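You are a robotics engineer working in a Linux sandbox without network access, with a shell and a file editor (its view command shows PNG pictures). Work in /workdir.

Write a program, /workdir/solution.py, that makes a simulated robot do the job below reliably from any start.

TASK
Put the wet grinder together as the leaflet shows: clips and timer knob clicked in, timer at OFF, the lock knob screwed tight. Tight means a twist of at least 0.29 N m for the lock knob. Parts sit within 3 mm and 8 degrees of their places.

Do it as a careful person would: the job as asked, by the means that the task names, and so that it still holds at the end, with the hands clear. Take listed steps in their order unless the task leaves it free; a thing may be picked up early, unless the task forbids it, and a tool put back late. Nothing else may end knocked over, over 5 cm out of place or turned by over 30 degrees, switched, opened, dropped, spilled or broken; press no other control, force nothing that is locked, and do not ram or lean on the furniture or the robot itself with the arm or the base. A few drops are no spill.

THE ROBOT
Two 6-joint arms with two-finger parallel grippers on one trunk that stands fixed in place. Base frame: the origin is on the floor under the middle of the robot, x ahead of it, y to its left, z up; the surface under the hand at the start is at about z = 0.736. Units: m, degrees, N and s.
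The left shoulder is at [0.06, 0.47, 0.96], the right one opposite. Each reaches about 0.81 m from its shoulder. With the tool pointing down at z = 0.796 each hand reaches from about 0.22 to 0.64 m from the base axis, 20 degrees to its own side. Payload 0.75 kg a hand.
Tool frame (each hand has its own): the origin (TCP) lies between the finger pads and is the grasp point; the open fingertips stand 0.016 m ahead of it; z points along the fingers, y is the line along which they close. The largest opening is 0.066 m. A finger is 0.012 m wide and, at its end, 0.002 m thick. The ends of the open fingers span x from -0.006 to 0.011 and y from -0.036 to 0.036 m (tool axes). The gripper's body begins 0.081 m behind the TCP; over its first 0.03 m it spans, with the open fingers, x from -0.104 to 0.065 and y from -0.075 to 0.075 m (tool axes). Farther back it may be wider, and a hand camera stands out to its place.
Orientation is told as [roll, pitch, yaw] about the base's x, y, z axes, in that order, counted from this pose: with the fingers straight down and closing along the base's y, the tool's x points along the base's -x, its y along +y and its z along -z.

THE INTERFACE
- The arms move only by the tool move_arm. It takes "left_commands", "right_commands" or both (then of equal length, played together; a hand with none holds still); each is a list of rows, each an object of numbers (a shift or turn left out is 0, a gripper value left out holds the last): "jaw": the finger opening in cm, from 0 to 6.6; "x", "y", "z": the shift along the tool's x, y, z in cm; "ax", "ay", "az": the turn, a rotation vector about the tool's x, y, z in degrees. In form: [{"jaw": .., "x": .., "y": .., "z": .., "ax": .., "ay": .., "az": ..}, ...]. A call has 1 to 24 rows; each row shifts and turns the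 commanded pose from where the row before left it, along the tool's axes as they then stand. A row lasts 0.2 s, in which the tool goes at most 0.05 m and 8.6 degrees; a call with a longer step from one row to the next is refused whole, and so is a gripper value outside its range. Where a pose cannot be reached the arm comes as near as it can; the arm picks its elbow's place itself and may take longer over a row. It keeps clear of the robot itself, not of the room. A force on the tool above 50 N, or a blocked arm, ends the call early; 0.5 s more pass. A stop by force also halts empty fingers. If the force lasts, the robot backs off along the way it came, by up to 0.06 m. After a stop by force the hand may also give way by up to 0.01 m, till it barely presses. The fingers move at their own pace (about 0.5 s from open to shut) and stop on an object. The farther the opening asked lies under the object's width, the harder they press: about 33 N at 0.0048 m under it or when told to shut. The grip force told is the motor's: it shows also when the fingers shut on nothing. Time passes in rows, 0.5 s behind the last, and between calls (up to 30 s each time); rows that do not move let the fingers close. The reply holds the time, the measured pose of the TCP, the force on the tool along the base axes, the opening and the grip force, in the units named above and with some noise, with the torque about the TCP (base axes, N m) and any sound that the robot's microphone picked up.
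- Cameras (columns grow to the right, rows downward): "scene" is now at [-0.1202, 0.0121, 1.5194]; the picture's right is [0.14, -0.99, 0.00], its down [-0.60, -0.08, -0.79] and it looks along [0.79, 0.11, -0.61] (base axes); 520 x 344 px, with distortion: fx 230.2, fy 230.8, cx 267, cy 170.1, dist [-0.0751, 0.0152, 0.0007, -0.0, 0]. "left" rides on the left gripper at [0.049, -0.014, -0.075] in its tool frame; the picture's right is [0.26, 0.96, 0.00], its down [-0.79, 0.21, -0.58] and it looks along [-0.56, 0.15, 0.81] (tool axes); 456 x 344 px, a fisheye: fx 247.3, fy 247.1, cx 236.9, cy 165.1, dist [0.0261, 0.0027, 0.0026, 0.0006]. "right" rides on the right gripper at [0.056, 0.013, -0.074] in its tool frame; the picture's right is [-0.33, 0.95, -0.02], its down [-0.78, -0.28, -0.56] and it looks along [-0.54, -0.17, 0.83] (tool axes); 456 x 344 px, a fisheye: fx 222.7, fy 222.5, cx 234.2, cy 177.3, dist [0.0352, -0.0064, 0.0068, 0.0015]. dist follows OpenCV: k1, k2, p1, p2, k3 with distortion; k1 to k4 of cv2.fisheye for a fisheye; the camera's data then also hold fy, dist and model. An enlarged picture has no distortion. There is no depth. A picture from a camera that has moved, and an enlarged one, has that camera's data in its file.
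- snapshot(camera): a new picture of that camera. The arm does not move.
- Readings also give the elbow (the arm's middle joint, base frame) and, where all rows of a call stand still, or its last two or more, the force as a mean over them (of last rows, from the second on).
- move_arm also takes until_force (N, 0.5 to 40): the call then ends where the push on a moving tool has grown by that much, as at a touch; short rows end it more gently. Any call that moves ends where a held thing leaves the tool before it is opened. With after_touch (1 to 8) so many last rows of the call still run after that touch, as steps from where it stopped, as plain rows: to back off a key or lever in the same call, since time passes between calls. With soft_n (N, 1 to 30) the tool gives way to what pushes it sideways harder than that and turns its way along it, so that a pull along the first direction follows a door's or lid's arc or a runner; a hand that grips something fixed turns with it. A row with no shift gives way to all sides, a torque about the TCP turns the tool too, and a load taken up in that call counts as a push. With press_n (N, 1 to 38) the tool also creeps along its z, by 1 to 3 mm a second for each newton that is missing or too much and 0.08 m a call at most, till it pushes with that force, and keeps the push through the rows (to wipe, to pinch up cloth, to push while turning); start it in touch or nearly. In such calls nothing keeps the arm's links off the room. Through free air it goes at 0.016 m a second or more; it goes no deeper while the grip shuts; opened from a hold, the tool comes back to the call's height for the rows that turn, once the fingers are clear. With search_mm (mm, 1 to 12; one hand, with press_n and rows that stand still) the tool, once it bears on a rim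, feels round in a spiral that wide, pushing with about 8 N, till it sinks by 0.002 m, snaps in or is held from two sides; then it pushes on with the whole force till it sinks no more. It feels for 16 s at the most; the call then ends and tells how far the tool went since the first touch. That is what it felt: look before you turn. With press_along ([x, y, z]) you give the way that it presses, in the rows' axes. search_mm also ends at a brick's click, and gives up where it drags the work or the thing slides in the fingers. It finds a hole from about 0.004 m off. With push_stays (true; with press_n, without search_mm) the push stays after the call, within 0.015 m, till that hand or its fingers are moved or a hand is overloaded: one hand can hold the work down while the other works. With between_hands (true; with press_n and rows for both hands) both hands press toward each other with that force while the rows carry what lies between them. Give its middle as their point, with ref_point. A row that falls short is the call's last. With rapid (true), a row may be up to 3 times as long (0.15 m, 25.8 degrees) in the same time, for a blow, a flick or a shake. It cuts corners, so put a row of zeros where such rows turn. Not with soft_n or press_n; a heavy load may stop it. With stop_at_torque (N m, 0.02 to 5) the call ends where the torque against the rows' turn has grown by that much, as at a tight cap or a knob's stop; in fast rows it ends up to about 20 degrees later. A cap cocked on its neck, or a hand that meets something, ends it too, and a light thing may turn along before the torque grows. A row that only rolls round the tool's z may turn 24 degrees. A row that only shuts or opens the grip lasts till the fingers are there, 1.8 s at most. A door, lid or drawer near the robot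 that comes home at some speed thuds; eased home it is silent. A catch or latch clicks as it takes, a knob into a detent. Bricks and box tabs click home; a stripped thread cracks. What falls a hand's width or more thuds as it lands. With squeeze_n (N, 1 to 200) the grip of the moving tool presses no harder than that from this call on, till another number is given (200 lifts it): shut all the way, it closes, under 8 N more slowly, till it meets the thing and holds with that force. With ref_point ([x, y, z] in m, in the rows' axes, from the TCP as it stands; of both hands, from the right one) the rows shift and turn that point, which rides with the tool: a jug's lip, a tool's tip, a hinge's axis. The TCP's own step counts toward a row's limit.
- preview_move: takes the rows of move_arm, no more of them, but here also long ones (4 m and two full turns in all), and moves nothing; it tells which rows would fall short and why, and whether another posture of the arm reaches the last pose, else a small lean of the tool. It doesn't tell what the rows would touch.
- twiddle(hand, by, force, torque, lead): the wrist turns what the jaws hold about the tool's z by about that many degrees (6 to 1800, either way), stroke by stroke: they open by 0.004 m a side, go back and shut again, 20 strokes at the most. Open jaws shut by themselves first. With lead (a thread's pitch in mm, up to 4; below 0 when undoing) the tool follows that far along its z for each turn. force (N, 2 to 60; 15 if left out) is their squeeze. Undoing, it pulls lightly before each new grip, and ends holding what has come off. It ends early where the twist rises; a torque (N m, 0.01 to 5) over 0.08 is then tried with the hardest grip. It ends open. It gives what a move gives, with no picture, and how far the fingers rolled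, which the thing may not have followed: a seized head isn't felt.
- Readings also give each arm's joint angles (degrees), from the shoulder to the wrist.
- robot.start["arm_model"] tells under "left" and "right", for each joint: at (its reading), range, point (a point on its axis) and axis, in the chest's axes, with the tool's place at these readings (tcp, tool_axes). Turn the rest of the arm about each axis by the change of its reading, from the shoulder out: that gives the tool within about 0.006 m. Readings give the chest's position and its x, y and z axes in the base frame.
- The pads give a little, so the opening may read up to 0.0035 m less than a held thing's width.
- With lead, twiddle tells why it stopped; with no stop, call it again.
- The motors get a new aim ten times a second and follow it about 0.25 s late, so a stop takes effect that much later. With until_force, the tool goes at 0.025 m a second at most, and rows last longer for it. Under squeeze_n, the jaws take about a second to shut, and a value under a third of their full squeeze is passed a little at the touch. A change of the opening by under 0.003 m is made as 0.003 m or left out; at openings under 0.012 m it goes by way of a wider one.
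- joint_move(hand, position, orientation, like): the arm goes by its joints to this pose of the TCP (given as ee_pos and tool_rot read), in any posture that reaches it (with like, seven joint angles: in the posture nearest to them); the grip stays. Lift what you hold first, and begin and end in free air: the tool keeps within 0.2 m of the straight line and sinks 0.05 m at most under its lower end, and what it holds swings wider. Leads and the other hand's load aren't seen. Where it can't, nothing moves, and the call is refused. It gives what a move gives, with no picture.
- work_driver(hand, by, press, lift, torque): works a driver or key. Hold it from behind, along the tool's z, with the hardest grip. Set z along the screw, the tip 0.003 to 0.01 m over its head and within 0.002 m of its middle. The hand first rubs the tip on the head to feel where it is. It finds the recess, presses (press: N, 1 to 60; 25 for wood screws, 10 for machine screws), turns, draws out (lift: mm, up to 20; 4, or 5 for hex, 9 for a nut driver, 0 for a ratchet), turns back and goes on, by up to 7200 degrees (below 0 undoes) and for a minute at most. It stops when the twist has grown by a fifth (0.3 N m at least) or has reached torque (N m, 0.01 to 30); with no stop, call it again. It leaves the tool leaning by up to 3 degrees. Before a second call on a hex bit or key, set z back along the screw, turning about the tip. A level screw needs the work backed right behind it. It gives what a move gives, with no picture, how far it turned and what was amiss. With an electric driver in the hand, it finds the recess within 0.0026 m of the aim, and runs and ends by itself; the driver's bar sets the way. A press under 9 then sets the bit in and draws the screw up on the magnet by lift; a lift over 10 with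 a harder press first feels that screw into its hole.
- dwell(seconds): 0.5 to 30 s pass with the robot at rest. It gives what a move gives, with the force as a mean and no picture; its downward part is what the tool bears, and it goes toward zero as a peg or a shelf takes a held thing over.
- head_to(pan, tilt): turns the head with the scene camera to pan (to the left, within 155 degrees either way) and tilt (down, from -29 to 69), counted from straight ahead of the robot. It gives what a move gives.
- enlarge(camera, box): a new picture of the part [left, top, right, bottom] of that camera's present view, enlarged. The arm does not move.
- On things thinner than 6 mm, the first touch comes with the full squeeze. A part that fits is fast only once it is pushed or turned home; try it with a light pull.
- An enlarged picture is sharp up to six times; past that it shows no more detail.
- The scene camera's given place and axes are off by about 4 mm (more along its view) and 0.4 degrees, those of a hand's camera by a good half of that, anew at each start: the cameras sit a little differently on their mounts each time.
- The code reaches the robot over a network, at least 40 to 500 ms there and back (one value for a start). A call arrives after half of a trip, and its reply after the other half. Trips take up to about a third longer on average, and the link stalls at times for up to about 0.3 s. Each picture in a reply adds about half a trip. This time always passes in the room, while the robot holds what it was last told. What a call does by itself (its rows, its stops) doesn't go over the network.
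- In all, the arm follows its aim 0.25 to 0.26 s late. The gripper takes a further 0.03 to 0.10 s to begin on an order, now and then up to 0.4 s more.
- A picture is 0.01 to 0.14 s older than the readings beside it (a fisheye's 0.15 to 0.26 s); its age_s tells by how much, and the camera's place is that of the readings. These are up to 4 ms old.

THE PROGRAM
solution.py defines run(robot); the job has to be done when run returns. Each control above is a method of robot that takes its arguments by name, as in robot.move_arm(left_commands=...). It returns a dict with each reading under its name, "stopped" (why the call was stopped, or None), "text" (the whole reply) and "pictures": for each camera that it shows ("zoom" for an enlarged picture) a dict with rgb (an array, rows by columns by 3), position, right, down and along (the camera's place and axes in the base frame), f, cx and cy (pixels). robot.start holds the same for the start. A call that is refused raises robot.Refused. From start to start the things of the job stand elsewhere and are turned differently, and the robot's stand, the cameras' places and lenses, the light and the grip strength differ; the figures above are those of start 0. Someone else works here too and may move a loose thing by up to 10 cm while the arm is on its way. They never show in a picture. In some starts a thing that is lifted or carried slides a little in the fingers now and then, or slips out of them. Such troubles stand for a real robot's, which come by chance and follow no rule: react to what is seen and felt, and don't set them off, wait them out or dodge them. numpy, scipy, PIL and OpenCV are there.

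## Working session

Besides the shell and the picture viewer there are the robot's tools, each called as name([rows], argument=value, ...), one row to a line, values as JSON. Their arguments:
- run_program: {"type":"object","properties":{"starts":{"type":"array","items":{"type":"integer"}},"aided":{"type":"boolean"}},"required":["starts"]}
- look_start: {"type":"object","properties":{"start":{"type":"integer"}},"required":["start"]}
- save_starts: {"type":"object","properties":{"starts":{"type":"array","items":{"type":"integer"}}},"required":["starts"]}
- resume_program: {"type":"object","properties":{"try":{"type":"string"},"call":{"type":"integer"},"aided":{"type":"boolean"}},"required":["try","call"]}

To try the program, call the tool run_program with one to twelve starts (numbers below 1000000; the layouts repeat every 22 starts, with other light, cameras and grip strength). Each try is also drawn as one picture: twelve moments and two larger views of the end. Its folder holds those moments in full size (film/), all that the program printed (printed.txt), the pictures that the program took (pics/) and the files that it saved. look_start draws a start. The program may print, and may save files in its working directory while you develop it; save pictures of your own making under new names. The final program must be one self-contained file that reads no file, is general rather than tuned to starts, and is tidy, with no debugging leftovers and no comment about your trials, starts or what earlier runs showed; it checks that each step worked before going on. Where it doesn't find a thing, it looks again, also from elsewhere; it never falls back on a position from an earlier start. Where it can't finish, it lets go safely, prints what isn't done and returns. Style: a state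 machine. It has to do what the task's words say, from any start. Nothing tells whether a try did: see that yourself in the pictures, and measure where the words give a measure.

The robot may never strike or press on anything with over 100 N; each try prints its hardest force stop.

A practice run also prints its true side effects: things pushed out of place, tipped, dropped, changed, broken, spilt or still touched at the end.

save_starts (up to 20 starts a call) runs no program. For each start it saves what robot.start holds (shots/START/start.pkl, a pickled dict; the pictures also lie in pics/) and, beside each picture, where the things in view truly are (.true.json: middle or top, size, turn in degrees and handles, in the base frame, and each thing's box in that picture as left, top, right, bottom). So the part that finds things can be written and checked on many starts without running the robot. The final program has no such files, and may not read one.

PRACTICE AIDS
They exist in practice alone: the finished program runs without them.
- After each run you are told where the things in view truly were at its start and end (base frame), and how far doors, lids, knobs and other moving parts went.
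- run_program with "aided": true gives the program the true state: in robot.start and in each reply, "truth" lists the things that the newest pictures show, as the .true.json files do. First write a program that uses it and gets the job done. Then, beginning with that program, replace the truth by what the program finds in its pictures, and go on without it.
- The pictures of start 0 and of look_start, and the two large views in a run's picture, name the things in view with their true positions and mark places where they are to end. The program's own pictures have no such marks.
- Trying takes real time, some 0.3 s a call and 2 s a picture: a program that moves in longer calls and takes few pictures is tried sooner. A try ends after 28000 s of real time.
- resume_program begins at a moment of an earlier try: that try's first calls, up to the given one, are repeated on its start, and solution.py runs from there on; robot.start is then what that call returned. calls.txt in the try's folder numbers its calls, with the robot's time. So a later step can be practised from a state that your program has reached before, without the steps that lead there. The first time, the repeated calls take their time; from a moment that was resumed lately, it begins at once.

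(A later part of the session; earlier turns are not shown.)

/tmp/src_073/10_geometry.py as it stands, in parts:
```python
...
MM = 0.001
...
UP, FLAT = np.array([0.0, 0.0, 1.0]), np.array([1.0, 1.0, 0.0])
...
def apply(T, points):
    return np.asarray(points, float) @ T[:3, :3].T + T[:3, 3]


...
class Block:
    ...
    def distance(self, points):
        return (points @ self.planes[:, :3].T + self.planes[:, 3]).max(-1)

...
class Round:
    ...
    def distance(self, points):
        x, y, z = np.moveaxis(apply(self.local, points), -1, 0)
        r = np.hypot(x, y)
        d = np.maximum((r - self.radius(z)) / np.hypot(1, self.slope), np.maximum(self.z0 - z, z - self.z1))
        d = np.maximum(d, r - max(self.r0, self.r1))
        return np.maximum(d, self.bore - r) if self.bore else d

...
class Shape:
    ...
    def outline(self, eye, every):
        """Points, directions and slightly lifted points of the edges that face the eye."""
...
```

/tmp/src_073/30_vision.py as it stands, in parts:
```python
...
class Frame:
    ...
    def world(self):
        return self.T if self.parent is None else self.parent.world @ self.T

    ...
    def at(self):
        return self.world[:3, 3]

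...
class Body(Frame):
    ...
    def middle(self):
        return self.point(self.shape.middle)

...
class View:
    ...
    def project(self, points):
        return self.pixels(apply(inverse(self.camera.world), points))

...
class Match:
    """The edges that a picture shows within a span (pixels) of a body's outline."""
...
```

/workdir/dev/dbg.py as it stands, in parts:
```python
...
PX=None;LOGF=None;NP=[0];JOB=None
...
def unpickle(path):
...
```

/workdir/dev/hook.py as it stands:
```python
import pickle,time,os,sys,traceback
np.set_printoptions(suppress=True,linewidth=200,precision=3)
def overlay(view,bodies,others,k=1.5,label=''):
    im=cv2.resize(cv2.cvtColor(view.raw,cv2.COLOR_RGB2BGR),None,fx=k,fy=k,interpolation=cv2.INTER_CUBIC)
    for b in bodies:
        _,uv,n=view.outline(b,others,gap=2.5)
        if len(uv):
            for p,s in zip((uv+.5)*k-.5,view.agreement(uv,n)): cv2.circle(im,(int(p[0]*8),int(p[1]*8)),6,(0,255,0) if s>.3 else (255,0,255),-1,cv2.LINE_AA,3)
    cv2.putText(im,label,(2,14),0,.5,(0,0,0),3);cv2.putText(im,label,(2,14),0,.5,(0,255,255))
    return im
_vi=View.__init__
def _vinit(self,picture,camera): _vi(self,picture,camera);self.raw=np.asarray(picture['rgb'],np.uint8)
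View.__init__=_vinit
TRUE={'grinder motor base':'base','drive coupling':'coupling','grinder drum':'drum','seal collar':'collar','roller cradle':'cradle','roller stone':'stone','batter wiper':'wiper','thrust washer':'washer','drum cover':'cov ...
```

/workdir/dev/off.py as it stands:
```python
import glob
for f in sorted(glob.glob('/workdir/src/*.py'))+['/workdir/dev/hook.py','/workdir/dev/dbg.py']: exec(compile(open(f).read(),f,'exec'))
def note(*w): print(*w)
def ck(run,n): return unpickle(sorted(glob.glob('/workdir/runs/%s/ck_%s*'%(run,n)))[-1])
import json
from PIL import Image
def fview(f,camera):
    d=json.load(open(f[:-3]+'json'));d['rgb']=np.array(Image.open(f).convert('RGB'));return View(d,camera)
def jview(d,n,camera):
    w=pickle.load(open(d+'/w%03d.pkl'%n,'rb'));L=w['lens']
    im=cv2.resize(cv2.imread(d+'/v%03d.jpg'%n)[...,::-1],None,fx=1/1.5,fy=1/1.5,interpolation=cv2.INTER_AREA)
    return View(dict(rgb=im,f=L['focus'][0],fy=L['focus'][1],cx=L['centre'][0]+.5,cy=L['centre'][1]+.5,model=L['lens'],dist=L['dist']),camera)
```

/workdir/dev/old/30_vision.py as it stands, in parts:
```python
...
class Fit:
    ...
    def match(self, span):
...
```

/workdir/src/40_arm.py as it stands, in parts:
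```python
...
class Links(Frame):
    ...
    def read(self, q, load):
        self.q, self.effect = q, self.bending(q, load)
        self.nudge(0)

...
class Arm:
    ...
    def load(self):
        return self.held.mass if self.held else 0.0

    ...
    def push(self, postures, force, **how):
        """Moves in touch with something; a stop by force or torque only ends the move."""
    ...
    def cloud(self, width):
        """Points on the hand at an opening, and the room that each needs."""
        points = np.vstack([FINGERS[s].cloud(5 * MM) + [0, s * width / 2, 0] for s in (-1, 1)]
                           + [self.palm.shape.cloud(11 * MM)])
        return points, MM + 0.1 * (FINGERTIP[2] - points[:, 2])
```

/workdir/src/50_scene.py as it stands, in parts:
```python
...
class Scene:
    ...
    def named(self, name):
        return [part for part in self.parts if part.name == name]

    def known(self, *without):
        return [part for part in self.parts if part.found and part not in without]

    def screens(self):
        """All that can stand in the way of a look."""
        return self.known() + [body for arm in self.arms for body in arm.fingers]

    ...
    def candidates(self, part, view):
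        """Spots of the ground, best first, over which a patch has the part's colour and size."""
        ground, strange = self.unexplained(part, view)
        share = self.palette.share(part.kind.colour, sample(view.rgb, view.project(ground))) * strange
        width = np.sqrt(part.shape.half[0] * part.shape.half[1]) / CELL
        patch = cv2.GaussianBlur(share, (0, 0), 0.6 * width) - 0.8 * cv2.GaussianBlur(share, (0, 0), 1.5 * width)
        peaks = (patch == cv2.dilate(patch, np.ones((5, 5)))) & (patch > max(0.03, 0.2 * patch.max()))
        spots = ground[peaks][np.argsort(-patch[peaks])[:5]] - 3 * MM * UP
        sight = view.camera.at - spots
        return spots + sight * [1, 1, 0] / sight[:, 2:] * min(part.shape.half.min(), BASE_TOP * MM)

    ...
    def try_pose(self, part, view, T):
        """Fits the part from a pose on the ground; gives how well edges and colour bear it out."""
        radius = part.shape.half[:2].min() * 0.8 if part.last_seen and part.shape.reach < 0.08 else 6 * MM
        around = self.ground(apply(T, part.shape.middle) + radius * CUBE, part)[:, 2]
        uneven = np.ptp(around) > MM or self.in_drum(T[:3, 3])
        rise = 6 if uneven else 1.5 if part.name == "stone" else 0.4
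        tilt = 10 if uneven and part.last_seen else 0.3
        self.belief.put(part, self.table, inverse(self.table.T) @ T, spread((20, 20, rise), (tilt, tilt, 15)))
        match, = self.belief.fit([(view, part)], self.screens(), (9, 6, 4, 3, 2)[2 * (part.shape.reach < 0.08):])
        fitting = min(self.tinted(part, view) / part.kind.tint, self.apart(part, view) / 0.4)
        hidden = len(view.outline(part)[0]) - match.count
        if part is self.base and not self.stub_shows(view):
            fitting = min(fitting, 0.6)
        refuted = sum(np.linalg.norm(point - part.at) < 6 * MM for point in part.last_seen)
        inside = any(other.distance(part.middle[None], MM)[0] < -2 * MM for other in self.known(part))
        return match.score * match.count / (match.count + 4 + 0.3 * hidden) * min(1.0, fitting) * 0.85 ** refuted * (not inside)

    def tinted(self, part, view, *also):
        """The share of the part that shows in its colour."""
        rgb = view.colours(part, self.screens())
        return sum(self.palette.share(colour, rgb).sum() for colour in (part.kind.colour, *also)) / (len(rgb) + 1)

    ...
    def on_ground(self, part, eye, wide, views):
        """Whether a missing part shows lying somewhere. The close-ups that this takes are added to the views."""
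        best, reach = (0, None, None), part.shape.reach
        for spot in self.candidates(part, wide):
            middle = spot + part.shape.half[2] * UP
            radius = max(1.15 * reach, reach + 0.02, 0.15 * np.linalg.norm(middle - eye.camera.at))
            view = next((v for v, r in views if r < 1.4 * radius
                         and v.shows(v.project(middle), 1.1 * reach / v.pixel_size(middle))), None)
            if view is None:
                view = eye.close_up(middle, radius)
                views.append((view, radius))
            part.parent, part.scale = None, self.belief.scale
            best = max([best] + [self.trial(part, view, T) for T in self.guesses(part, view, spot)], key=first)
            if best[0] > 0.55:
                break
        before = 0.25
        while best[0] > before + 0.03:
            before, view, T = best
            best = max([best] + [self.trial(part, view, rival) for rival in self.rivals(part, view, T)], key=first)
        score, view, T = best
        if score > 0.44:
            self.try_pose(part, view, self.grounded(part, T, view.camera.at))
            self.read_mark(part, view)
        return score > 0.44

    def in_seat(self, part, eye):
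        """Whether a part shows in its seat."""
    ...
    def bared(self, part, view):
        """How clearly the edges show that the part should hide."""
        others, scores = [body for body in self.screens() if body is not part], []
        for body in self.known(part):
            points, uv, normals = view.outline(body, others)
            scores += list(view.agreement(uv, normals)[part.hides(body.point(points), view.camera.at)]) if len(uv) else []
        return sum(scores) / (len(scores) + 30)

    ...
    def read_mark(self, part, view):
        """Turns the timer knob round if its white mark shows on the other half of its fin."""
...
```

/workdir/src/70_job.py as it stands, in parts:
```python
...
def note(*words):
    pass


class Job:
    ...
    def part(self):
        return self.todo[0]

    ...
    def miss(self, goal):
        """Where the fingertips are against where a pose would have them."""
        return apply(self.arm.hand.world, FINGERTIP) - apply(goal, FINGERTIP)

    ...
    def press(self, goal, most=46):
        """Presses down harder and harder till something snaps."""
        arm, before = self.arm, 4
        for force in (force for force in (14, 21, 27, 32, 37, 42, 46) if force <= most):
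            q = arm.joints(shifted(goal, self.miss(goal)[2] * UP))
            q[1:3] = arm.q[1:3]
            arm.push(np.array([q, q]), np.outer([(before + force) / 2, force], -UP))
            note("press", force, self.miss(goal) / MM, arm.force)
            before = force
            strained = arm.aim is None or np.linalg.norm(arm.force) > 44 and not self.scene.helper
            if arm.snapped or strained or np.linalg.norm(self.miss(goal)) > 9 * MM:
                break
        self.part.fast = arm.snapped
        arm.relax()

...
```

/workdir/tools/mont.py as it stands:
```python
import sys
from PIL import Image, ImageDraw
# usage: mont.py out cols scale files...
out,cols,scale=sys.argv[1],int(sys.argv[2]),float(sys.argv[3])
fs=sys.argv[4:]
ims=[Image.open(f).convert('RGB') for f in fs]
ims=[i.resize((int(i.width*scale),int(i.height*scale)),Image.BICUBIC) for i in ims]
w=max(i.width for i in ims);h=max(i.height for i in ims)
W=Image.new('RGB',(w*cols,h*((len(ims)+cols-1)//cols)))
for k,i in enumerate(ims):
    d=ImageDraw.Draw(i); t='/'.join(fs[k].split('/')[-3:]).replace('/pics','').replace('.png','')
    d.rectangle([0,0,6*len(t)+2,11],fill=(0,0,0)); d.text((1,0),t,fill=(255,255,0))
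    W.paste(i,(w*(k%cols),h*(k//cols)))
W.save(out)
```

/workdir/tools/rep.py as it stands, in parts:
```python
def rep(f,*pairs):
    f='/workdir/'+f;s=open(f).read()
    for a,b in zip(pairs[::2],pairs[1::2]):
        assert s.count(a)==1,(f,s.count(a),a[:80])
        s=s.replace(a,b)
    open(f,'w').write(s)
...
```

```bash
cd /workdir && ls runs/074_start107/pics/*.png | sed 's/.*\///' | tr '\n' ' ' | cut -c600-; cat > /tmp/a.py <<'EOF'
exec(open('/workdir/dev/off.py').read())
for n in ('220_choose','300_choose_stone'):
    J=ck('074_start107',n);p=J.part;S=J.scene
    print(n,p.at.round(3),(p.at-S.base.at).round(3),p.lost_at_seat,J.arm.side,J.arm.camera.at.round(3))
    for f in sorted(glob.glob('/workdir/runs/074_start107/pics/*.png')):
        d=json.load(open(f[:-3]+'json'))
        if np.linalg.norm(np.array(d['position'])-J.arm.camera.at)<0.03: print(f,d['position'],d['f'])
EOF
python /tmp/a.py
```

```text
ht.png 159_right.png 165_right.png 175_right.png 179_right.png 183_zoom.png 184_zoom.png 185_zoom.png 186_zoom.png 189_right.png 198_right.png 200_right.png 208_right.png 210_right.png 217_right.png 220_right.png 231_zoom.png 232_zoom.png 233_zoom.png 234_zoom.png 235_zoom.png 238_right.png 239_zoom.png 240_zoom.png 241_zoom.png 245_left.png 246_zoom.png 247_zoom.png 248_zoom.png 249_zoom.png 250_zoom.png 254_left.png 255_zoom.png 256_zoom.png 257_zoom.png 258_zoom.png 259_zoom.png 268_zoom.png 270_right.png 277_right.png 282_left.png 286_zoom.png 287_zoom.png 288_zoom.png 289_zoom.png 290_zoom.png 291_zoom.png 293_right.png 294_zoom.png 295_zoom.png 296_zoom.png 297_zoom.png 298_zoom.png 303_left.png 304_zoom.png 305_zoom.png 306_zoom.png 307_zoom.png 308_zoom.png 310_left.png 311_zoom.png 312_zoom.png 313_zoom.png 314_zoom.png 315_zoom.png 318_left.png 319_zoom.png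 320_zoom.png 322_zoom.png 323_zoom.png 325_left.png 326_zoom.png 327_zoom.png 328_zoom.png 329_zoom.png 332_left.png 333_zoom.png 334_zoom.png 335_zoom.png 340_right.png 341_zoom.png 342_zoom.png 343_zoom.png 344_zoom.png 345_zoom.png 347_right.png 352_zoom.png 353_zoom.png 354_zoom.png 355_zoom.png 357_right.png 365_right.png 366_zoom.png 371_right.png 374_right.png 382_right.png 383_zoom.png 386_right.png 387_zoom.png 393_right.png 394_zoom.png 398_right.png 404_right.png 406_right.png 411_zoom.png 412_zoom.png 413_zoom.png 414_zoom.png 416_right.png 417_zoom.png 419_right.png 423_zoom.png 424_zoom.png 425_zoom.png 426_zoom.png 428_right.png 429_zoom.png 431_right.png 432_zoom.png 435_right.png 439_zoom.png 441_right.png 445_zoom.png 446_zoom.png 447_zoom.png 448_zoom.png 450_right.png 451_zoom.png 452_zoom.png 454_right.png 458_zoom.png 461_right.png 465_zoom.png 466_zoom.png 467_zoom.png 468_zoom.png 470_right.png 471_zoom.png 475_zoom.png 479_zoom.png 480_zoom.png 482_zoom.png 483_zoom.png 485_right.png 486_zoom.png 487_zoom.png 489_right.png 493_zoom.png 495_right.png 499_zoom.png 500_zoom.png 501_zoom.png 502_zoom.png 506_left.png 507_zoom.png 509_zoom.png 511_left.png 512_zoom.png 513_zoom.png 515_left.png 517_left.png 518_zoom.png 522_right.png 523_zoom.png 524_zoom.png 526_right.png 528_right.png 530_right.png 531_zoom.png 532_zoom.png 537_zoom.png 
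220_choose [0.336 0.019 0.848] [-0.033  0.099  0.107] False left [0.379 0.047 1.076]
/workdir/runs/074_start107/pics/254_left.png [0.3749, 0.038, 1.0837] 246.3
/workdir/runs/074_start107/pics/255_zoom.png [0.3749, 0.038, 1.0837] 566.7
/workdir/runs/074_start107/pics/256_zoom.png [0.3749, 0.038, 1.0837] 750.9
/workdir/runs/074_start107/pics/257_zoom.png [0.3749, 0.038, 1.0837] 618.0
/workdir/runs/074_start107/pics/258_zoom.png [0.3749, 0.038, 1.0837] 617.6
/workdir/runs/074_start107/pics/259_zoom.png [0.3749, 0.038, 1.0837] 700.1
300_choose_stone [ 0.415 -0.095  0.88 ] [ 0.046 -0.016  0.138] False right [ 0.425 -0.108  1.098]
/workdir/runs/074_start107/pics/340_right.png [0.4232, -0.1064, 1.0968] 240.0
/workdir/runs/074_start107/pics/341_zoom.png [0.4232, -0.1064, 1.0969] 603.7
/workdir/runs/074_start107/pics/342_zoom.png [0.4232, -0.1064, 1.0969] 731.1
/workdir/runs/074_start107/pics/343_zoom.png [0.4232, -0.1064, 1.0969] 718.3
/workdir/runs/074_start107/pics/344_zoom.png [0.4232, -0.1064, 1.0969] 653.2
/workdir/runs/074_start107/pics/345_zoom.png [0.4232, -0.1063, 1.0969] 760.2
```

```bash
cd /workdir && cat > /tmp/a.py <<'EOF'
exec(open('/workdir/dev/off.py').read())
ims=[]
for n,rr in (('220_choose',range(255,260)),('300_choose_stone',range(341,346))):
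    J=ck('074_start107',n);p=J.part;S=J.scene
    for k in rr:
        v=fview('/workdir/runs/074_start107/pics/%d_zoom.png'%k,J.arm.camera)
        m=Match(v,p,S.screens(),1)
        print(k,round(m.score,2),m.count,len(v.outline(p)[0]),round(S.tinted(p,v),2),round(S.bared(p,v),2))
        if m.count>30:
            cv2.imwrite('/tmp/o%d.jpg'%k,overlay(v,[p],S.screens(),label=str(k)));ims.append('/tmp/o%d.jpg'%k)
import os;os.system('python tools/mont.py /tmp/m.jpg 4 0.6 '+' '.join(ims))
EOF
python /tmp/a.py
```

```text
255 0.41 4 42 0.44 0.0
256 0.0 0 0 0.0 0.0
257 0.0 0 0 0.0 0.0
258 0.56 418 622 0.55 0.62
259 0.6 560 764 0.45 0.72
341 0.52 190 199 0.77 0.58
342 0.49 368 377 0.87 0.66
343 0.47 741 756 0.88 0.63
344 0.51 542 557 0.89 0.58
345 0.0 0 0 0.0 0.0
```

View /tmp/m.jpg

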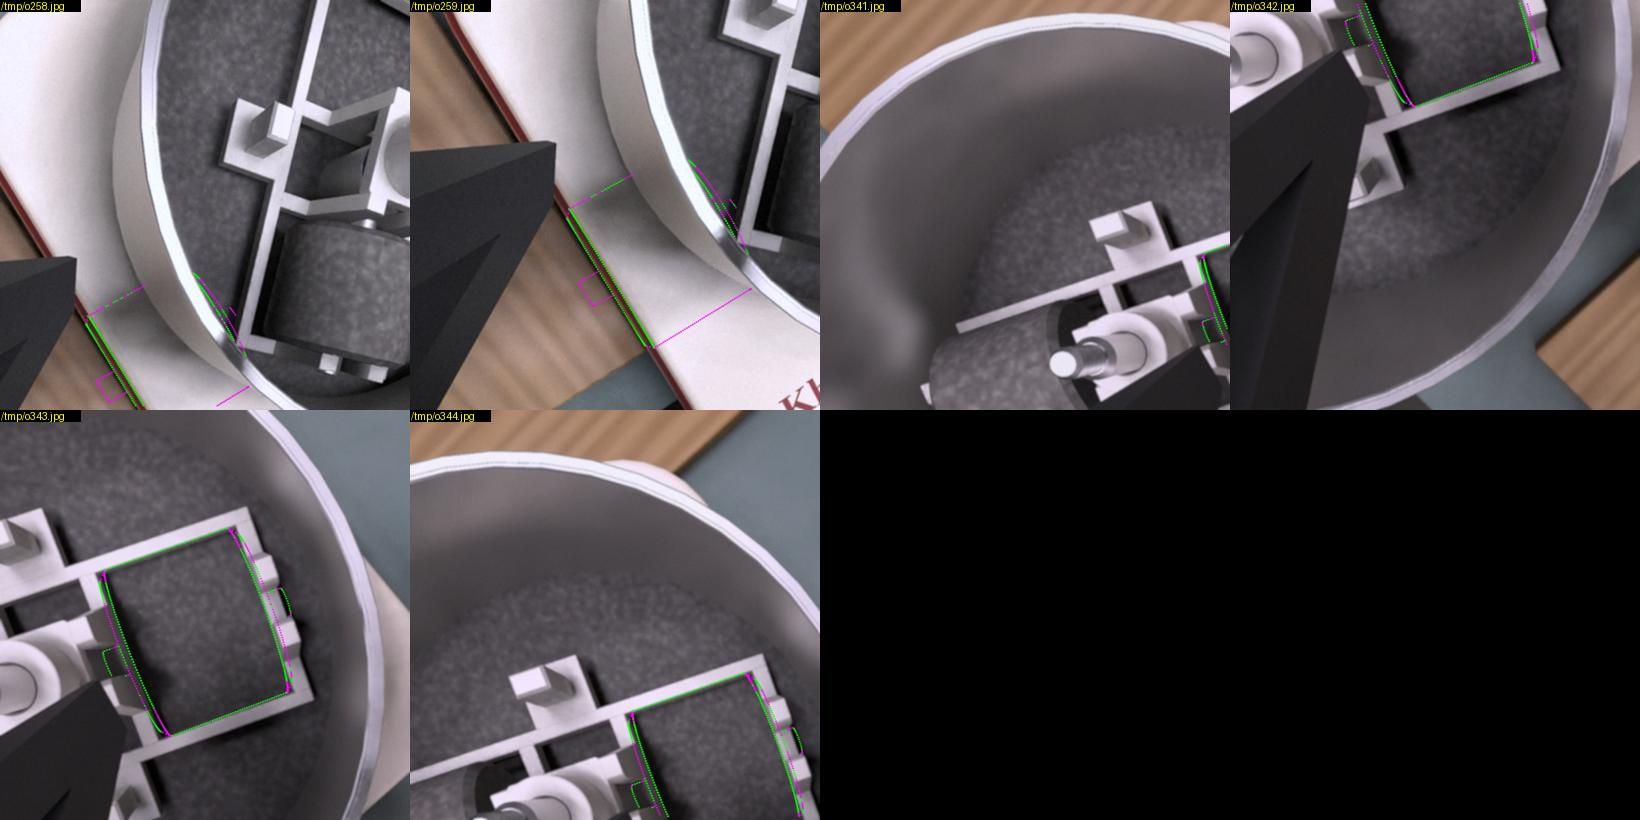

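```bash
cd /workdir && grep -n "sleeve" runs/074_start106/log.txt | grep -v "  look" | cut -c1-140 | head -60; cat > /tmp/a.py <<'EOF'
exec(open('/workdir/dev/off.py').read())
for f in sorted(glob.glob('/workdir/runs/074_start106/ck_*_choose_sleeve.pkl'))+sorted(glob.glob('/workdir/runs/074_start106/ck_*_calibrate*.pkl'))+sorted(glob.glob('/workdir/runs/074_start106/ck_*_choose_collar*.pkl')):
    J=unpickle(f);p=J.scene.named('sleeve')[0]
    print(f[-28:],p.found,p.at.round(3),p.world[:3,2].round(2),J.scene.base.at.round(3))
EOF
python /tmp/a.py
```

```text
257:270 572s == choose sleeve cpu 108 mem 485
258:270 572s == turn_cradle sleeve cpu 108 mem 485
265:279 590s == choose sleeve cpu 110 mem 485
266:279 590s plan sleeve right 1.5 65.3 False 0.0
267:279 590s == pick sleeve cpu 113 mem 485
270:282 604s TROUBLE the sleeve is not where it was
271:282 604s == recover sleeve cpu 114 mem 485
273:286 612s == choose sleeve cpu 115 mem 485
274:286 612s == find sleeve cpu 115 mem 485
276:291 612s == choose sleeve cpu 118 mem 485
277:291 612s plan sleeve right 2.2 46.9 False 0.0
278:291 612s == pick sleeve cpu 121 mem 485
281:293 625s TROUBLE the sleeve lies another way
282:293 625s == recover sleeve cpu 122 mem 485
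284:297 634s == choose sleeve cpu 123 mem 485
285:297 634s plan sleeve right 2.6 65.2 False 0.0
286:297 634s == pick sleeve cpu 126 mem 485
289:299 643s TROUBLE the sleeve is not where it was
290:299 643s == recover sleeve cpu 127 mem 485
292:303 651s == choose sleeve cpu 128 mem 485
293:303 651s == find sleeve cpu 128 mem 485
297:316 666s == choose sleeve cpu 135 mem 485
298:316 666s == examine sleeve cpu 137 mem 485
303:322 684s TROUBLE no good hold brings the sleeve to its place
304:322 684s == recover sleeve cpu 138 mem 485
306:327 694s == choose sleeve cpu 139 mem 485
307:327 694s == find sleeve cpu 139 mem 485
312:349 724s == choose sleeve cpu 147 mem 485
313:349 724s == examine sleeve cpu 149 mem 485
318:356 748s TROUBLE no good hold brings the sleeve to its place
319:356 748s == recover sleeve cpu 151 mem 485
321:361 757s == choose sleeve cpu 152 mem 485
322:361 757s == find sleeve cpu 152 mem 485
327:386 792s == choose sleeve cpu 159 mem 485
328:386 792s plan sleeve left 0.401 25.1 False 0.0
329:386 792s == pick sleeve cpu 161 mem 485
333:391 804s == carry sleeve cpu 161 mem 485
334:392 810s == align sleeve cpu 161 mem 485
337:395 814s == insert sleeve cpu 162 mem 485
340:397 818s == release sleeve cpu 162 mem 485
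343:401 822s seated sleeve True [0.158, 0.273, -0.007, 0.194, -0.079, -0.174]
344:401 822s == choose sleeve cpu 164 mem 485
345:401 822s == tick_off sleeve cpu 164 mem 485
106/ck_270_choose_sleeve.pkl True [ 0.391 -0.131  0.846] [0.28 0.96 0.  ] [ 0.426 -0.011  0.752]
106/ck_279_choose_sleeve.pkl True [ 0.391 -0.131  0.846] [0.28 0.96 0.  ] [ 0.426 -0.011  0.752]
106/ck_286_choose_sleeve.pkl False [ 0.4   -0.14   0.848] [ 0.3   0.95 -0.02] [ 0.426 -0.011  0.752]
106/ck_291_choose_sleeve.pkl True [ 0.391 -0.131  0.846] [0.28 0.96 0.02] [ 0.425 -0.011  0.752]
106/ck_297_choose_sleeve.pkl True [ 0.395 -0.133  0.845] [0.27 0.95 0.17] [ 0.425 -0.011  0.752]
106/ck_303_choose_sleeve.pkl False [ 0.395 -0.133  0.846] [0.27 0.95 0.17] [ 0.425 -0.011  0.752]
106/ck_316_choose_sleeve.pkl True [ 0.758 -0.158  0.762] [-0.18  0.98 -0.  ] [ 0.426 -0.011  0.752]
106/ck_327_choose_sleeve.pkl False [ 0.754 -0.164  0.763] [ 0.01  0.94 -0.33] [ 0.425 -0.011  0.752]
106/ck_349_choose_sleeve.pkl True [ 0.726 -0.121  0.762] [0.76 0.65 0.01] [ 0.425 -0.011  0.752]
106/ck_361_choose_sleeve.pkl False [ 0.726 -0.121  0.762] [0.76 0.65 0.01] [ 0.425 -0.011  0.752]
106/ck_386_choose_sleeve.pkl True [0.6   0.391 0.761] [-0. -0.  1.] [ 0.426 -0.011  0.751]
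106/ck_401_choose_sleeve.pkl True [ 0.426 -0.011  0.932] [-0. -0.  1.] [ 0.426 -0.011  0.751]
k_014_calibrate_coupling.pkl True [ 0.586 -0.166  0.764] [0.32 0.95 0.  ] [ 0.581 -0.015  0.742]
106/ck_105_choose_collar.pkl True [ 0.391 -0.13   0.846] [0.28 0.96 0.  ] [ 0.425 -0.011  0.751]
106/ck_119_choose_collar.pkl True [ 0.391 -0.13   0.846] [0.28 0.96 0.  ] [ 0.425 -0.011  0.752]
```

```bash
cd /workdir && cat > /tmp/a.py <<'EOF'
exec(open('/workdir/dev/off.py').read())
import os
ims=[]
for run in sorted(glob.glob('/workdir/runs/07[134]_start*')+glob.glob('/workdir/runs/06[05]_start*')):
    fs=sorted(glob.glob(run+'/ck_*look_round_collar.pkl'))
    if not fs: continue
    J=unpickle(fs[0]);S=J.scene;p=S.named('sleeve')[0]
    pk=sorted(glob.glob(run+'/ck_*_pick_sleeve.pkl'))
    if not pk: continue
    cs=sorted(glob.glob(run+'/ck_*_carry_sleeve.pkl'))[0]
    pk=[f for f in pk if f<cs][-1]
    true=unpickle(pk).part.middle
    n0=int(os.path.basename(fs[0])[3:6])
    ov=None
    for f in sorted(glob.glob(run+'/pics/*_zoom.png')):
        d=json.load(open(f[:-3]+'json'))
        if int(os.path.basename(f)[:3])>n0 and d['position'][2]>1.4:
            im=Image.open(f)
            if im.size[0]>1.7*im.size[1]: ov=f;break
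    if not ov: print(run,'no overview');continue
    v=fview(ov,S.head.camera)
    S.palette=S.head.palette
    c=S.candidates(p,v)
    d=np.linalg.norm((c-true)[:,:2],axis=1)
    print(os.path.basename(run),os.path.basename(ov),n0,true.round(2),'rank',np.flatnonzero(d<0.03),len(c))
    if not (d<0.03).any() or d.argmin()>1:
        im=np.ascontiguousarray(np.array(Image.open(ov).convert('RGB'))[...,::-1])
        for k,x in enumerate(v.project(c)): cv2.circle(im,tuple(int(a) for a in x),10,(0,0,255),1)
        cv2.circle(im,tuple(int(a) for a in v.project(true)),14,(0,255,0),1)
        o='/tmp/o_%s.jpg'%os.path.basename(run);cv2.imwrite(o,im);ims.append(o)
os.system('python tools/mont.py /tmp/m.jpg 2 1 '+' '.join(ims))
EOF
python /tmp/a.py
```

```text
/workdir/runs/060_start46 no overview
/workdir/runs/060_start47 no overview
/workdir/runs/060_start52 no overview
/workdir/runs/060_start59 no overview
/workdir/runs/060_start64 no overview
/workdir/runs/065_start66 no overview
/workdir/runs/065_start67 no overview
/workdir/runs/065_start70 no overview
/workdir/runs/065_start71 no overview
/workdir/runs/065_start72 no overview
/workdir/runs/071_start75 no overview
/workdir/runs/071_start76 no overview
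/workdir/runs/071_start77 no overview
/workdir/runs/071_start78 no overview
/workdir/runs/071_start79 no overview
/workdir/runs/071_start80 no overview
/workdir/runs/073_start82 no overview
/workdir/runs/073_start83 no overview
/workdir/runs/073_start87 no overview
/workdir/runs/073_start95 no overview
/workdir/runs/074_start106 no overview
/workdir/runs/074_start84 no overview
/workdir/runs/074_start85 no overview
/workdir/runs/074_start98 no overviewTraceback (most recent call last):
  File "/workdir/tools/mont.py", line 8, in <module>
    w=max(i.width for i in ims);h=max(i.height for i in ims)
ValueError: max() iterable argument is empty
```

View /tmp/m.jpg

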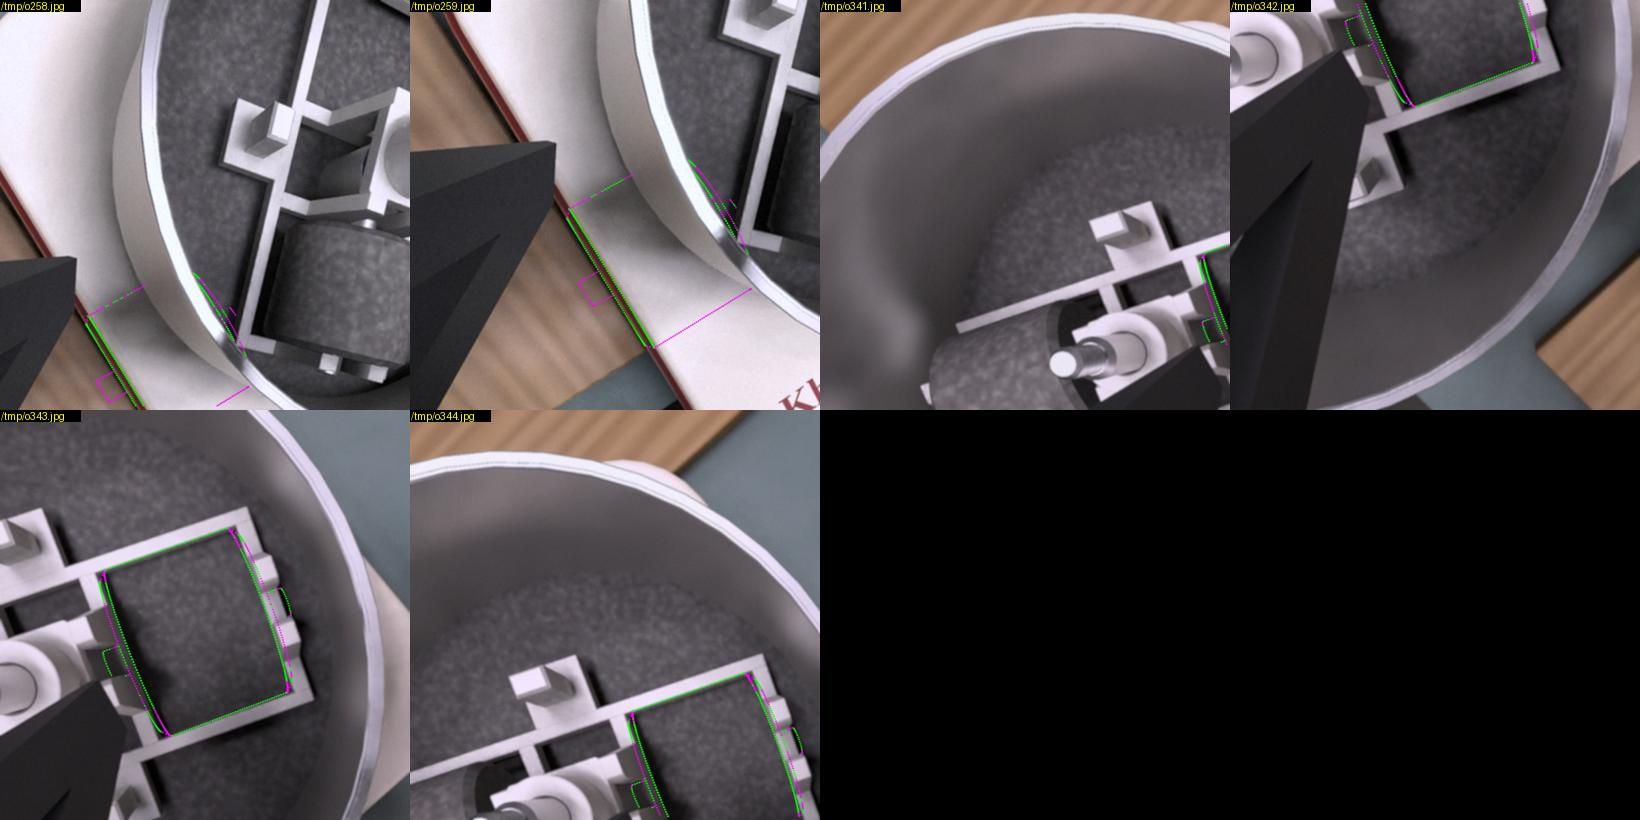

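```bash
cd /workdir && python - <<'EOF'
import re
s=open('/tmp/a.py').read()
s=s.replace("if im.size[0]>1.7*im.size[1]: ov=f;break","if abs(d['f']/json.load(open(run+'/pics/006_zoom.json'))['f']-1)<0.02: ov=f;break")
open('/tmp/a.py','w').write(s)
EOF
python /tmp/a.py
```

```text
/workdir/runs/060_start46 no overview
060_start47 123_zoom.png 93 [0.61 0.35 0.75] rank [4] 5
060_start52 121_zoom.png 92 [0.51 0.49 0.76] rank [0] 5
060_start59 124_zoom.png 96 [0.54 0.52 0.76] rank [0] 5
060_start64 139_zoom.png 108 [0.55 0.39 0.76] rank [0] 5
065_start66 129_zoom.png 99 [0.63 0.44 0.75] rank [0] 5
/workdir/runs/065_start67 no overview
/workdir/runs/065_start70 no overview
/workdir/runs/065_start71 no overview
/workdir/runs/065_start72 no overview
071_start75 118_zoom.png 89 [0.52 0.35 0.76] rank [0] 5
071_start76 121_zoom.png 90 [0.54 0.3  0.76] rank [0] 5
071_start77 144_zoom.png 112 [0.61 0.39 0.76] rank [1] 5
071_start78 121_zoom.png 91 [0.58 0.37 0.77] rank [0] 5
/workdir/runs/071_start79 no overview
071_start80 134_zoom.png 105 [0.58 0.38 0.76] rank [0] 5
073_start82 122_zoom.png 94 [0.55 0.45 0.76] rank [0] 5
073_start83 128_zoom.png 98 [0.56 0.4  0.76] rank [3] 5
073_start87 118_zoom.png 91 [0.4  0.32 0.75] rank [0] 5
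073_start95 234_zoom.png 194 [0.53 0.42 0.75] rank [0] 5
074_start106 127_zoom.png 97 [0.6  0.39 0.77] rank [4] 5
/workdir/runs/074_start84 no overview
074_start85 133_zoom.png 102 [0.52 0.25 0.76] rank [1] 5
/workdir/runs/074_start98 no overview
```

View /tmp/m.jpg

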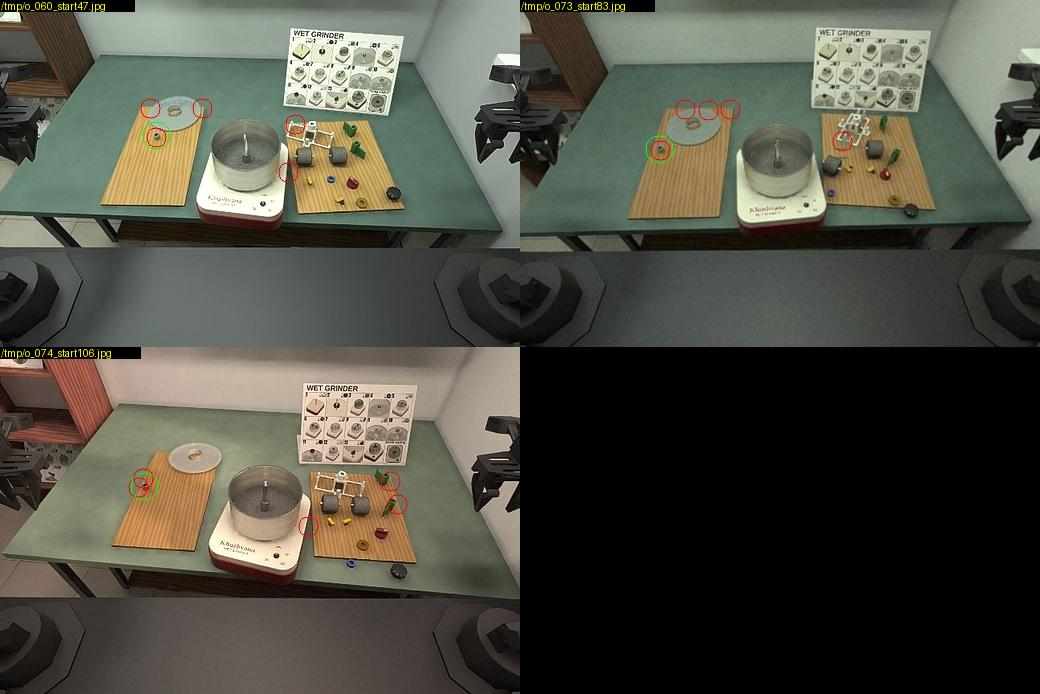

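```bash
cd /workdir && cp -r src /tmp/src_074 && PYTHONPATH=tools python - <<'EOF'
from rep import rep
rep('src/50_scene.py',
'''        return match.score * match.count / (match.count + 4 + 0.3 * hidden) * min(1.0, fitting) * 0.85 ** refuted * (not inside)
''','''        score = match.score * match.count / (match.count + 4 + 0.3 * hidden) * min(1.0, fitting) * 0.85 ** refuted
        return 0.0 if inside or score > 0.4 and self.bared(part, view) > 0.42 else score
''',
'''np.argsort(-patch[peaks])[:5]]''','''np.argsort(-patch[peaks])[:9 if part.kind.tint < 0.2 else 5]]''',
'''            self.read_mark(part, view)
        return score > 0.44
''','''            self.read_mark(part, view)
            note("found", part.name, float(score), float(self.bared(part, view)), part.at)
        return score > 0.44
''')
rep('src/70_job.py',
'''        """Presses down harder and harder till something snaps."""
        arm, before = self.arm, 4
''','''        """Presses down harder and harder till something snaps. A clip is also urged toward its stone, lest it topple."""
        arm, before, drift = self.arm, 4, 0.0
        inward, touched = -self.part.seat.world[:3, 0] * (self.part.name == "clip"), self.miss(goal)
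''',
'''            arm.push(np.array([q, q]), np.outer([(before + force) / 2, force], -UP))
            note("press", force, self.miss(goal) / MM, arm.force)
            before = force
''','''            urge = np.clip(0.06 * force + 1.5 * drift / MM, 0, 6) * inward
            arm.push(np.array([q, q]), np.outer([(before + force) / 2, force], -UP) + urge)
            before, drift = force, (touched - self.miss(goal)) @ inward
            note("press", force, self.miss(goal) / MM, arm.force, float(drift / MM))
''',
'''            if arm.snapped or strained or np.linalg.norm(self.miss(goal)) > 9 * MM:''',
'''            if arm.snapped or strained or drift > 3 * MM or np.linalg.norm(self.miss(goal)) > 9 * MM:''')
EOF
cat > /tmp/x.py <<'EOF'
RESUME='/workdir/runs/074_start86/ck_409_click_clip.pkl'
STOP=lambda s,p:p=='wiper' or s=='find' or PX.n>520
EOF
python tools/build.py dev/hook.py dev/dbg.py /tmp/x.py; cat > /tmp/a.py <<'EOF'
exec(open('/workdir/dev/off.py').read())
J=ck('074_start106','105_choose');S=J.scene;p=S.named('sleeve')[0]
for k in range(128,136):
    f='/workdir/runs/074_start106/pics/%d_zoom.png'%k
    if not glob.glob(f): continue
    v=fview(f,S.head.camera);m=Match(v,p,S.screens(),1)
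    print(k,round(m.score,2),m.count,round(S.tinted(p,v),2),round(S.bared(p,v),2))
EOF
python /tmp/a.py; cat tools/build.py
```

```text
2842 lines
128 0.0 0 0.0 0.0
129 0.0 0 0.0 0.0
130 0.0 0 0.0 0.0
131 0.52 74 0.21 0.28
import glob,sys
s=''.join(open(f).read() for f in sorted(glob.glob('/workdir/src/*.py')))
for f in sys.argv[1:]: s+='\n\n'+open(f).read()
open('/workdir/solution.py','w').write(s)
compile(s,'solution.py','exec');print(len(s.splitlines()),'lines')
```

resume_program(try="074_start86", call=409)

```text
start 86: the program ran to its end; ended at 773 s after 17 calls; force stops 0; side effects: the hand isn't clear of wg drum; picture: runs/075_start86/film.png
truly, at the start (base frame, m): grinder motor base middle [0.566, -0.02, 0.843], turned -78.0 degrees; drive coupling middle [0.417, -0.205, 0.753], turned -46.0 degrees; grinder drum middle [0.388, 0.289, 0.792], turned 112.0 degrees; seal collar middle [0.405, -0.272, 0.752], turned 162.0 degrees; roller cradle middle [0.69, -0.275, 0.778], turned -69.0 degrees; roller stone middle [0.573, -0.208, 0.774], turned 97.0 degrees; batter wiper middle [0.716, -0.413, 0.768], turned -175.0 degrees; roller stone middle [0.578, -0.325, 0.774], turned 92.0 degrees; batter wiper middle [0.612, -0.417, 0.768], turned -153.0 degrees; pressure sleeve middle [0.551, 0.395, 0.758], turned -71.0 degrees; thrust washer middle [0.447, -0.341, 0.752], turned -125.0 degrees; drum cover middle [0.749, 0.274, 0.761], turned -33.0 degrees; axle clip middle [0.501, -0.234, 0.752], turned -176.0 degrees; axle clip middle [0.488, -0.307, 0.759], turned 91.0 degrees; lock knob middle [0.415, -0.433, 0.761], turned -52.0 degrees; timer knob middle [0.508, -0.365, 0.759], turned -103.0 degrees
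truly, at the end (base frame, m): grinder motor base middle [0.442, -0.009, 0.843], turned -74.0 degrees; grinder drum middle [0.462, -0.004, 0.872], turned 49.0 degrees; roller cradle middle [0.462, -0.004, 0.88], turned -88.0 degrees; roller stone middle [0.464, -0.047, 0.868], turned 93.0 degrees; batter wiper middle [0.715, -0.413, 0.768], turned -175.0 degrees; roller stone middle [0.461, 0.04, 0.868], turned 92.0 degrees; batter wiper middle [0.611, -0.417, 0.768], turned -153.0 degrees; pressure sleeve middle [0.551, 0.395, 0.758], turned -71.0 degrees; thrust washer middle [0.447, -0.341, 0.752], turned -125.0 degrees; drum cover middle [0.749, 0.274, 0.761], turned -33.0 degrees; axle clip middle [0.46, 0.067, 0.886], turned -88.0 degrees; axle clip middle [0.465, -0.075, 0.886], turned 92.0 degrees; lock knob middle [0.415, -0.433, 0.761], turned -52.0 degrees; timer knob middle [0.508, -0.365, 0.759], turned -103.0 degrees; parts board middle [0.557, 0.278, 0.743], turned -89.0 degrees; parts board middle [0.578, -0.321, 0.745], turned -88.0 degrees
left: ['wiper']
```

```bash
cd /workdir && ls runs | tail -3 && cat runs/075_start86/log.txt | cut -c1-150; diff -r /tmp/src_074 src | head -60
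```

```text
074_start86
074_start98
075_start86
409 747s == click clip cpu 2 mem 485
411 752s   look 7 crad:0.60/371 clip:0.77/87 
417 761s press 14 [0.9, -0.4, -3.8] [19.5, 16.0, 18.0] -0.2
418 762s SOUND ['heard: snap']
418 762s press 21 [-0.0, -1.6, -5.0] [-5.5, -7.1, 12.3] 1.0
421 764s   look 7 crad:0.66/283 clip:0.75/57 
421 764s clicked True True [0.8, 0.5, 3.3, -0.2, 1.5, -0.3]
426 773s   look 10 base:0.62/136 crad:0.71/583 clip:0.69/41 wipe:0.38/38 time:0.21/26 
426 773s == tick_off clip cpu 4 mem 485
426 773s == choose wiper cpu 5 mem 485
diff -r /tmp/src_074/50_scene.py src/50_scene.py
192c192
<         spots = ground[peaks][np.argsort(-patch[peaks])[:5]] - 3 * MM * UP
---
>         spots = ground[peaks][np.argsort(-patch[peaks])[:9 if part.kind.tint < 0.2 else 5]] - 3 * MM * UP
231c231,232
<         return match.score * match.count / (match.count + 4 + 0.3 * hidden) * min(1.0, fitting) * 0.85 ** refuted * (not inside)
---
>         score = match.score * match.count / (match.count + 4 + 0.3 * hidden) * min(1.0, fitting) * 0.85 ** refuted
>         return 0.0 if inside or score > 0.4 and self.bared(part, view) > 0.42 else score
298a300
>             note("found", part.name, float(score), float(self.bared(part, view)), part.at)
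diff -r /tmp/src_074/70_job.py src/70_job.py
244,245c244,246
<         """Presses down harder and harder till something snaps."""
<         arm, before = self.arm, 4
---
>         """Presses down harder and harder till something snaps. A clip is also urged toward its stone, lest it topple."""
>         arm, before, drift = self.arm, 4, 0.0
>         inward, touched = -self.part.seat.world[:3, 0] * (self.part.name == "clip"), self.miss(goal)
249,251c250,253
<             arm.push(np.array([q, q]), np.outer([(before + force) / 2, force], -UP))
<             note("press", force, self.miss(goal) / MM, arm.force)
<             before = force
---
>             urge = np.clip(0.06 * force + 1.5 * drift / MM, 0, 6) * inward
>             arm.push(np.array([q, q]), np.outer([(before + force) / 2, force], -UP) + urge)
>             before, drift = force, (touched - self.miss(goal)) @ inward
>             note("press", force, self.miss(goal) / MM, arm.force, float(drift / MM))
253c255
<             if arm.snapped or strained or np.linalg.norm(self.miss(goal)) > 9 * MM:
---
>             if arm.snapped or strained or drift > 3 * MM or np.linalg.norm(self.miss(goal)) > 9 * MM:
```

```bash
cd /workdir && PYTHONPATH=tools python - <<'EOF'
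from rep import rep
rep('src/50_scene.py',
'''        inside = any(other.distance(part.middle[None], MM)[0] < -2 * MM for other in self.known(part))
''','',
'''        return 0.0 if inside or score > 0.4 and self.bared(part, view) > 0.42 else score
''','''        return 0.0 if self.implausible(part) or score > 0.4 and self.bared(part, view) > 0.42 else score

    def implausible(self, part):
        """Whether a part would be inside another, or high over the table though no hand has lifted it."""
        aloft = not part.handled and apply(part.world, part.cloud())[:, 2].min() > self.table.at[2] + 0.05
        return aloft or any(other.distance(part.middle[None], MM)[0] < -2 * MM for other in self.known(part))
''')
EOF
echo 'STOP=lambda s,p:False' > /tmp/x.py; python tools/build.py dev/hook.py dev/dbg.py /tmp/x.py
```

```text
2845 lines
```

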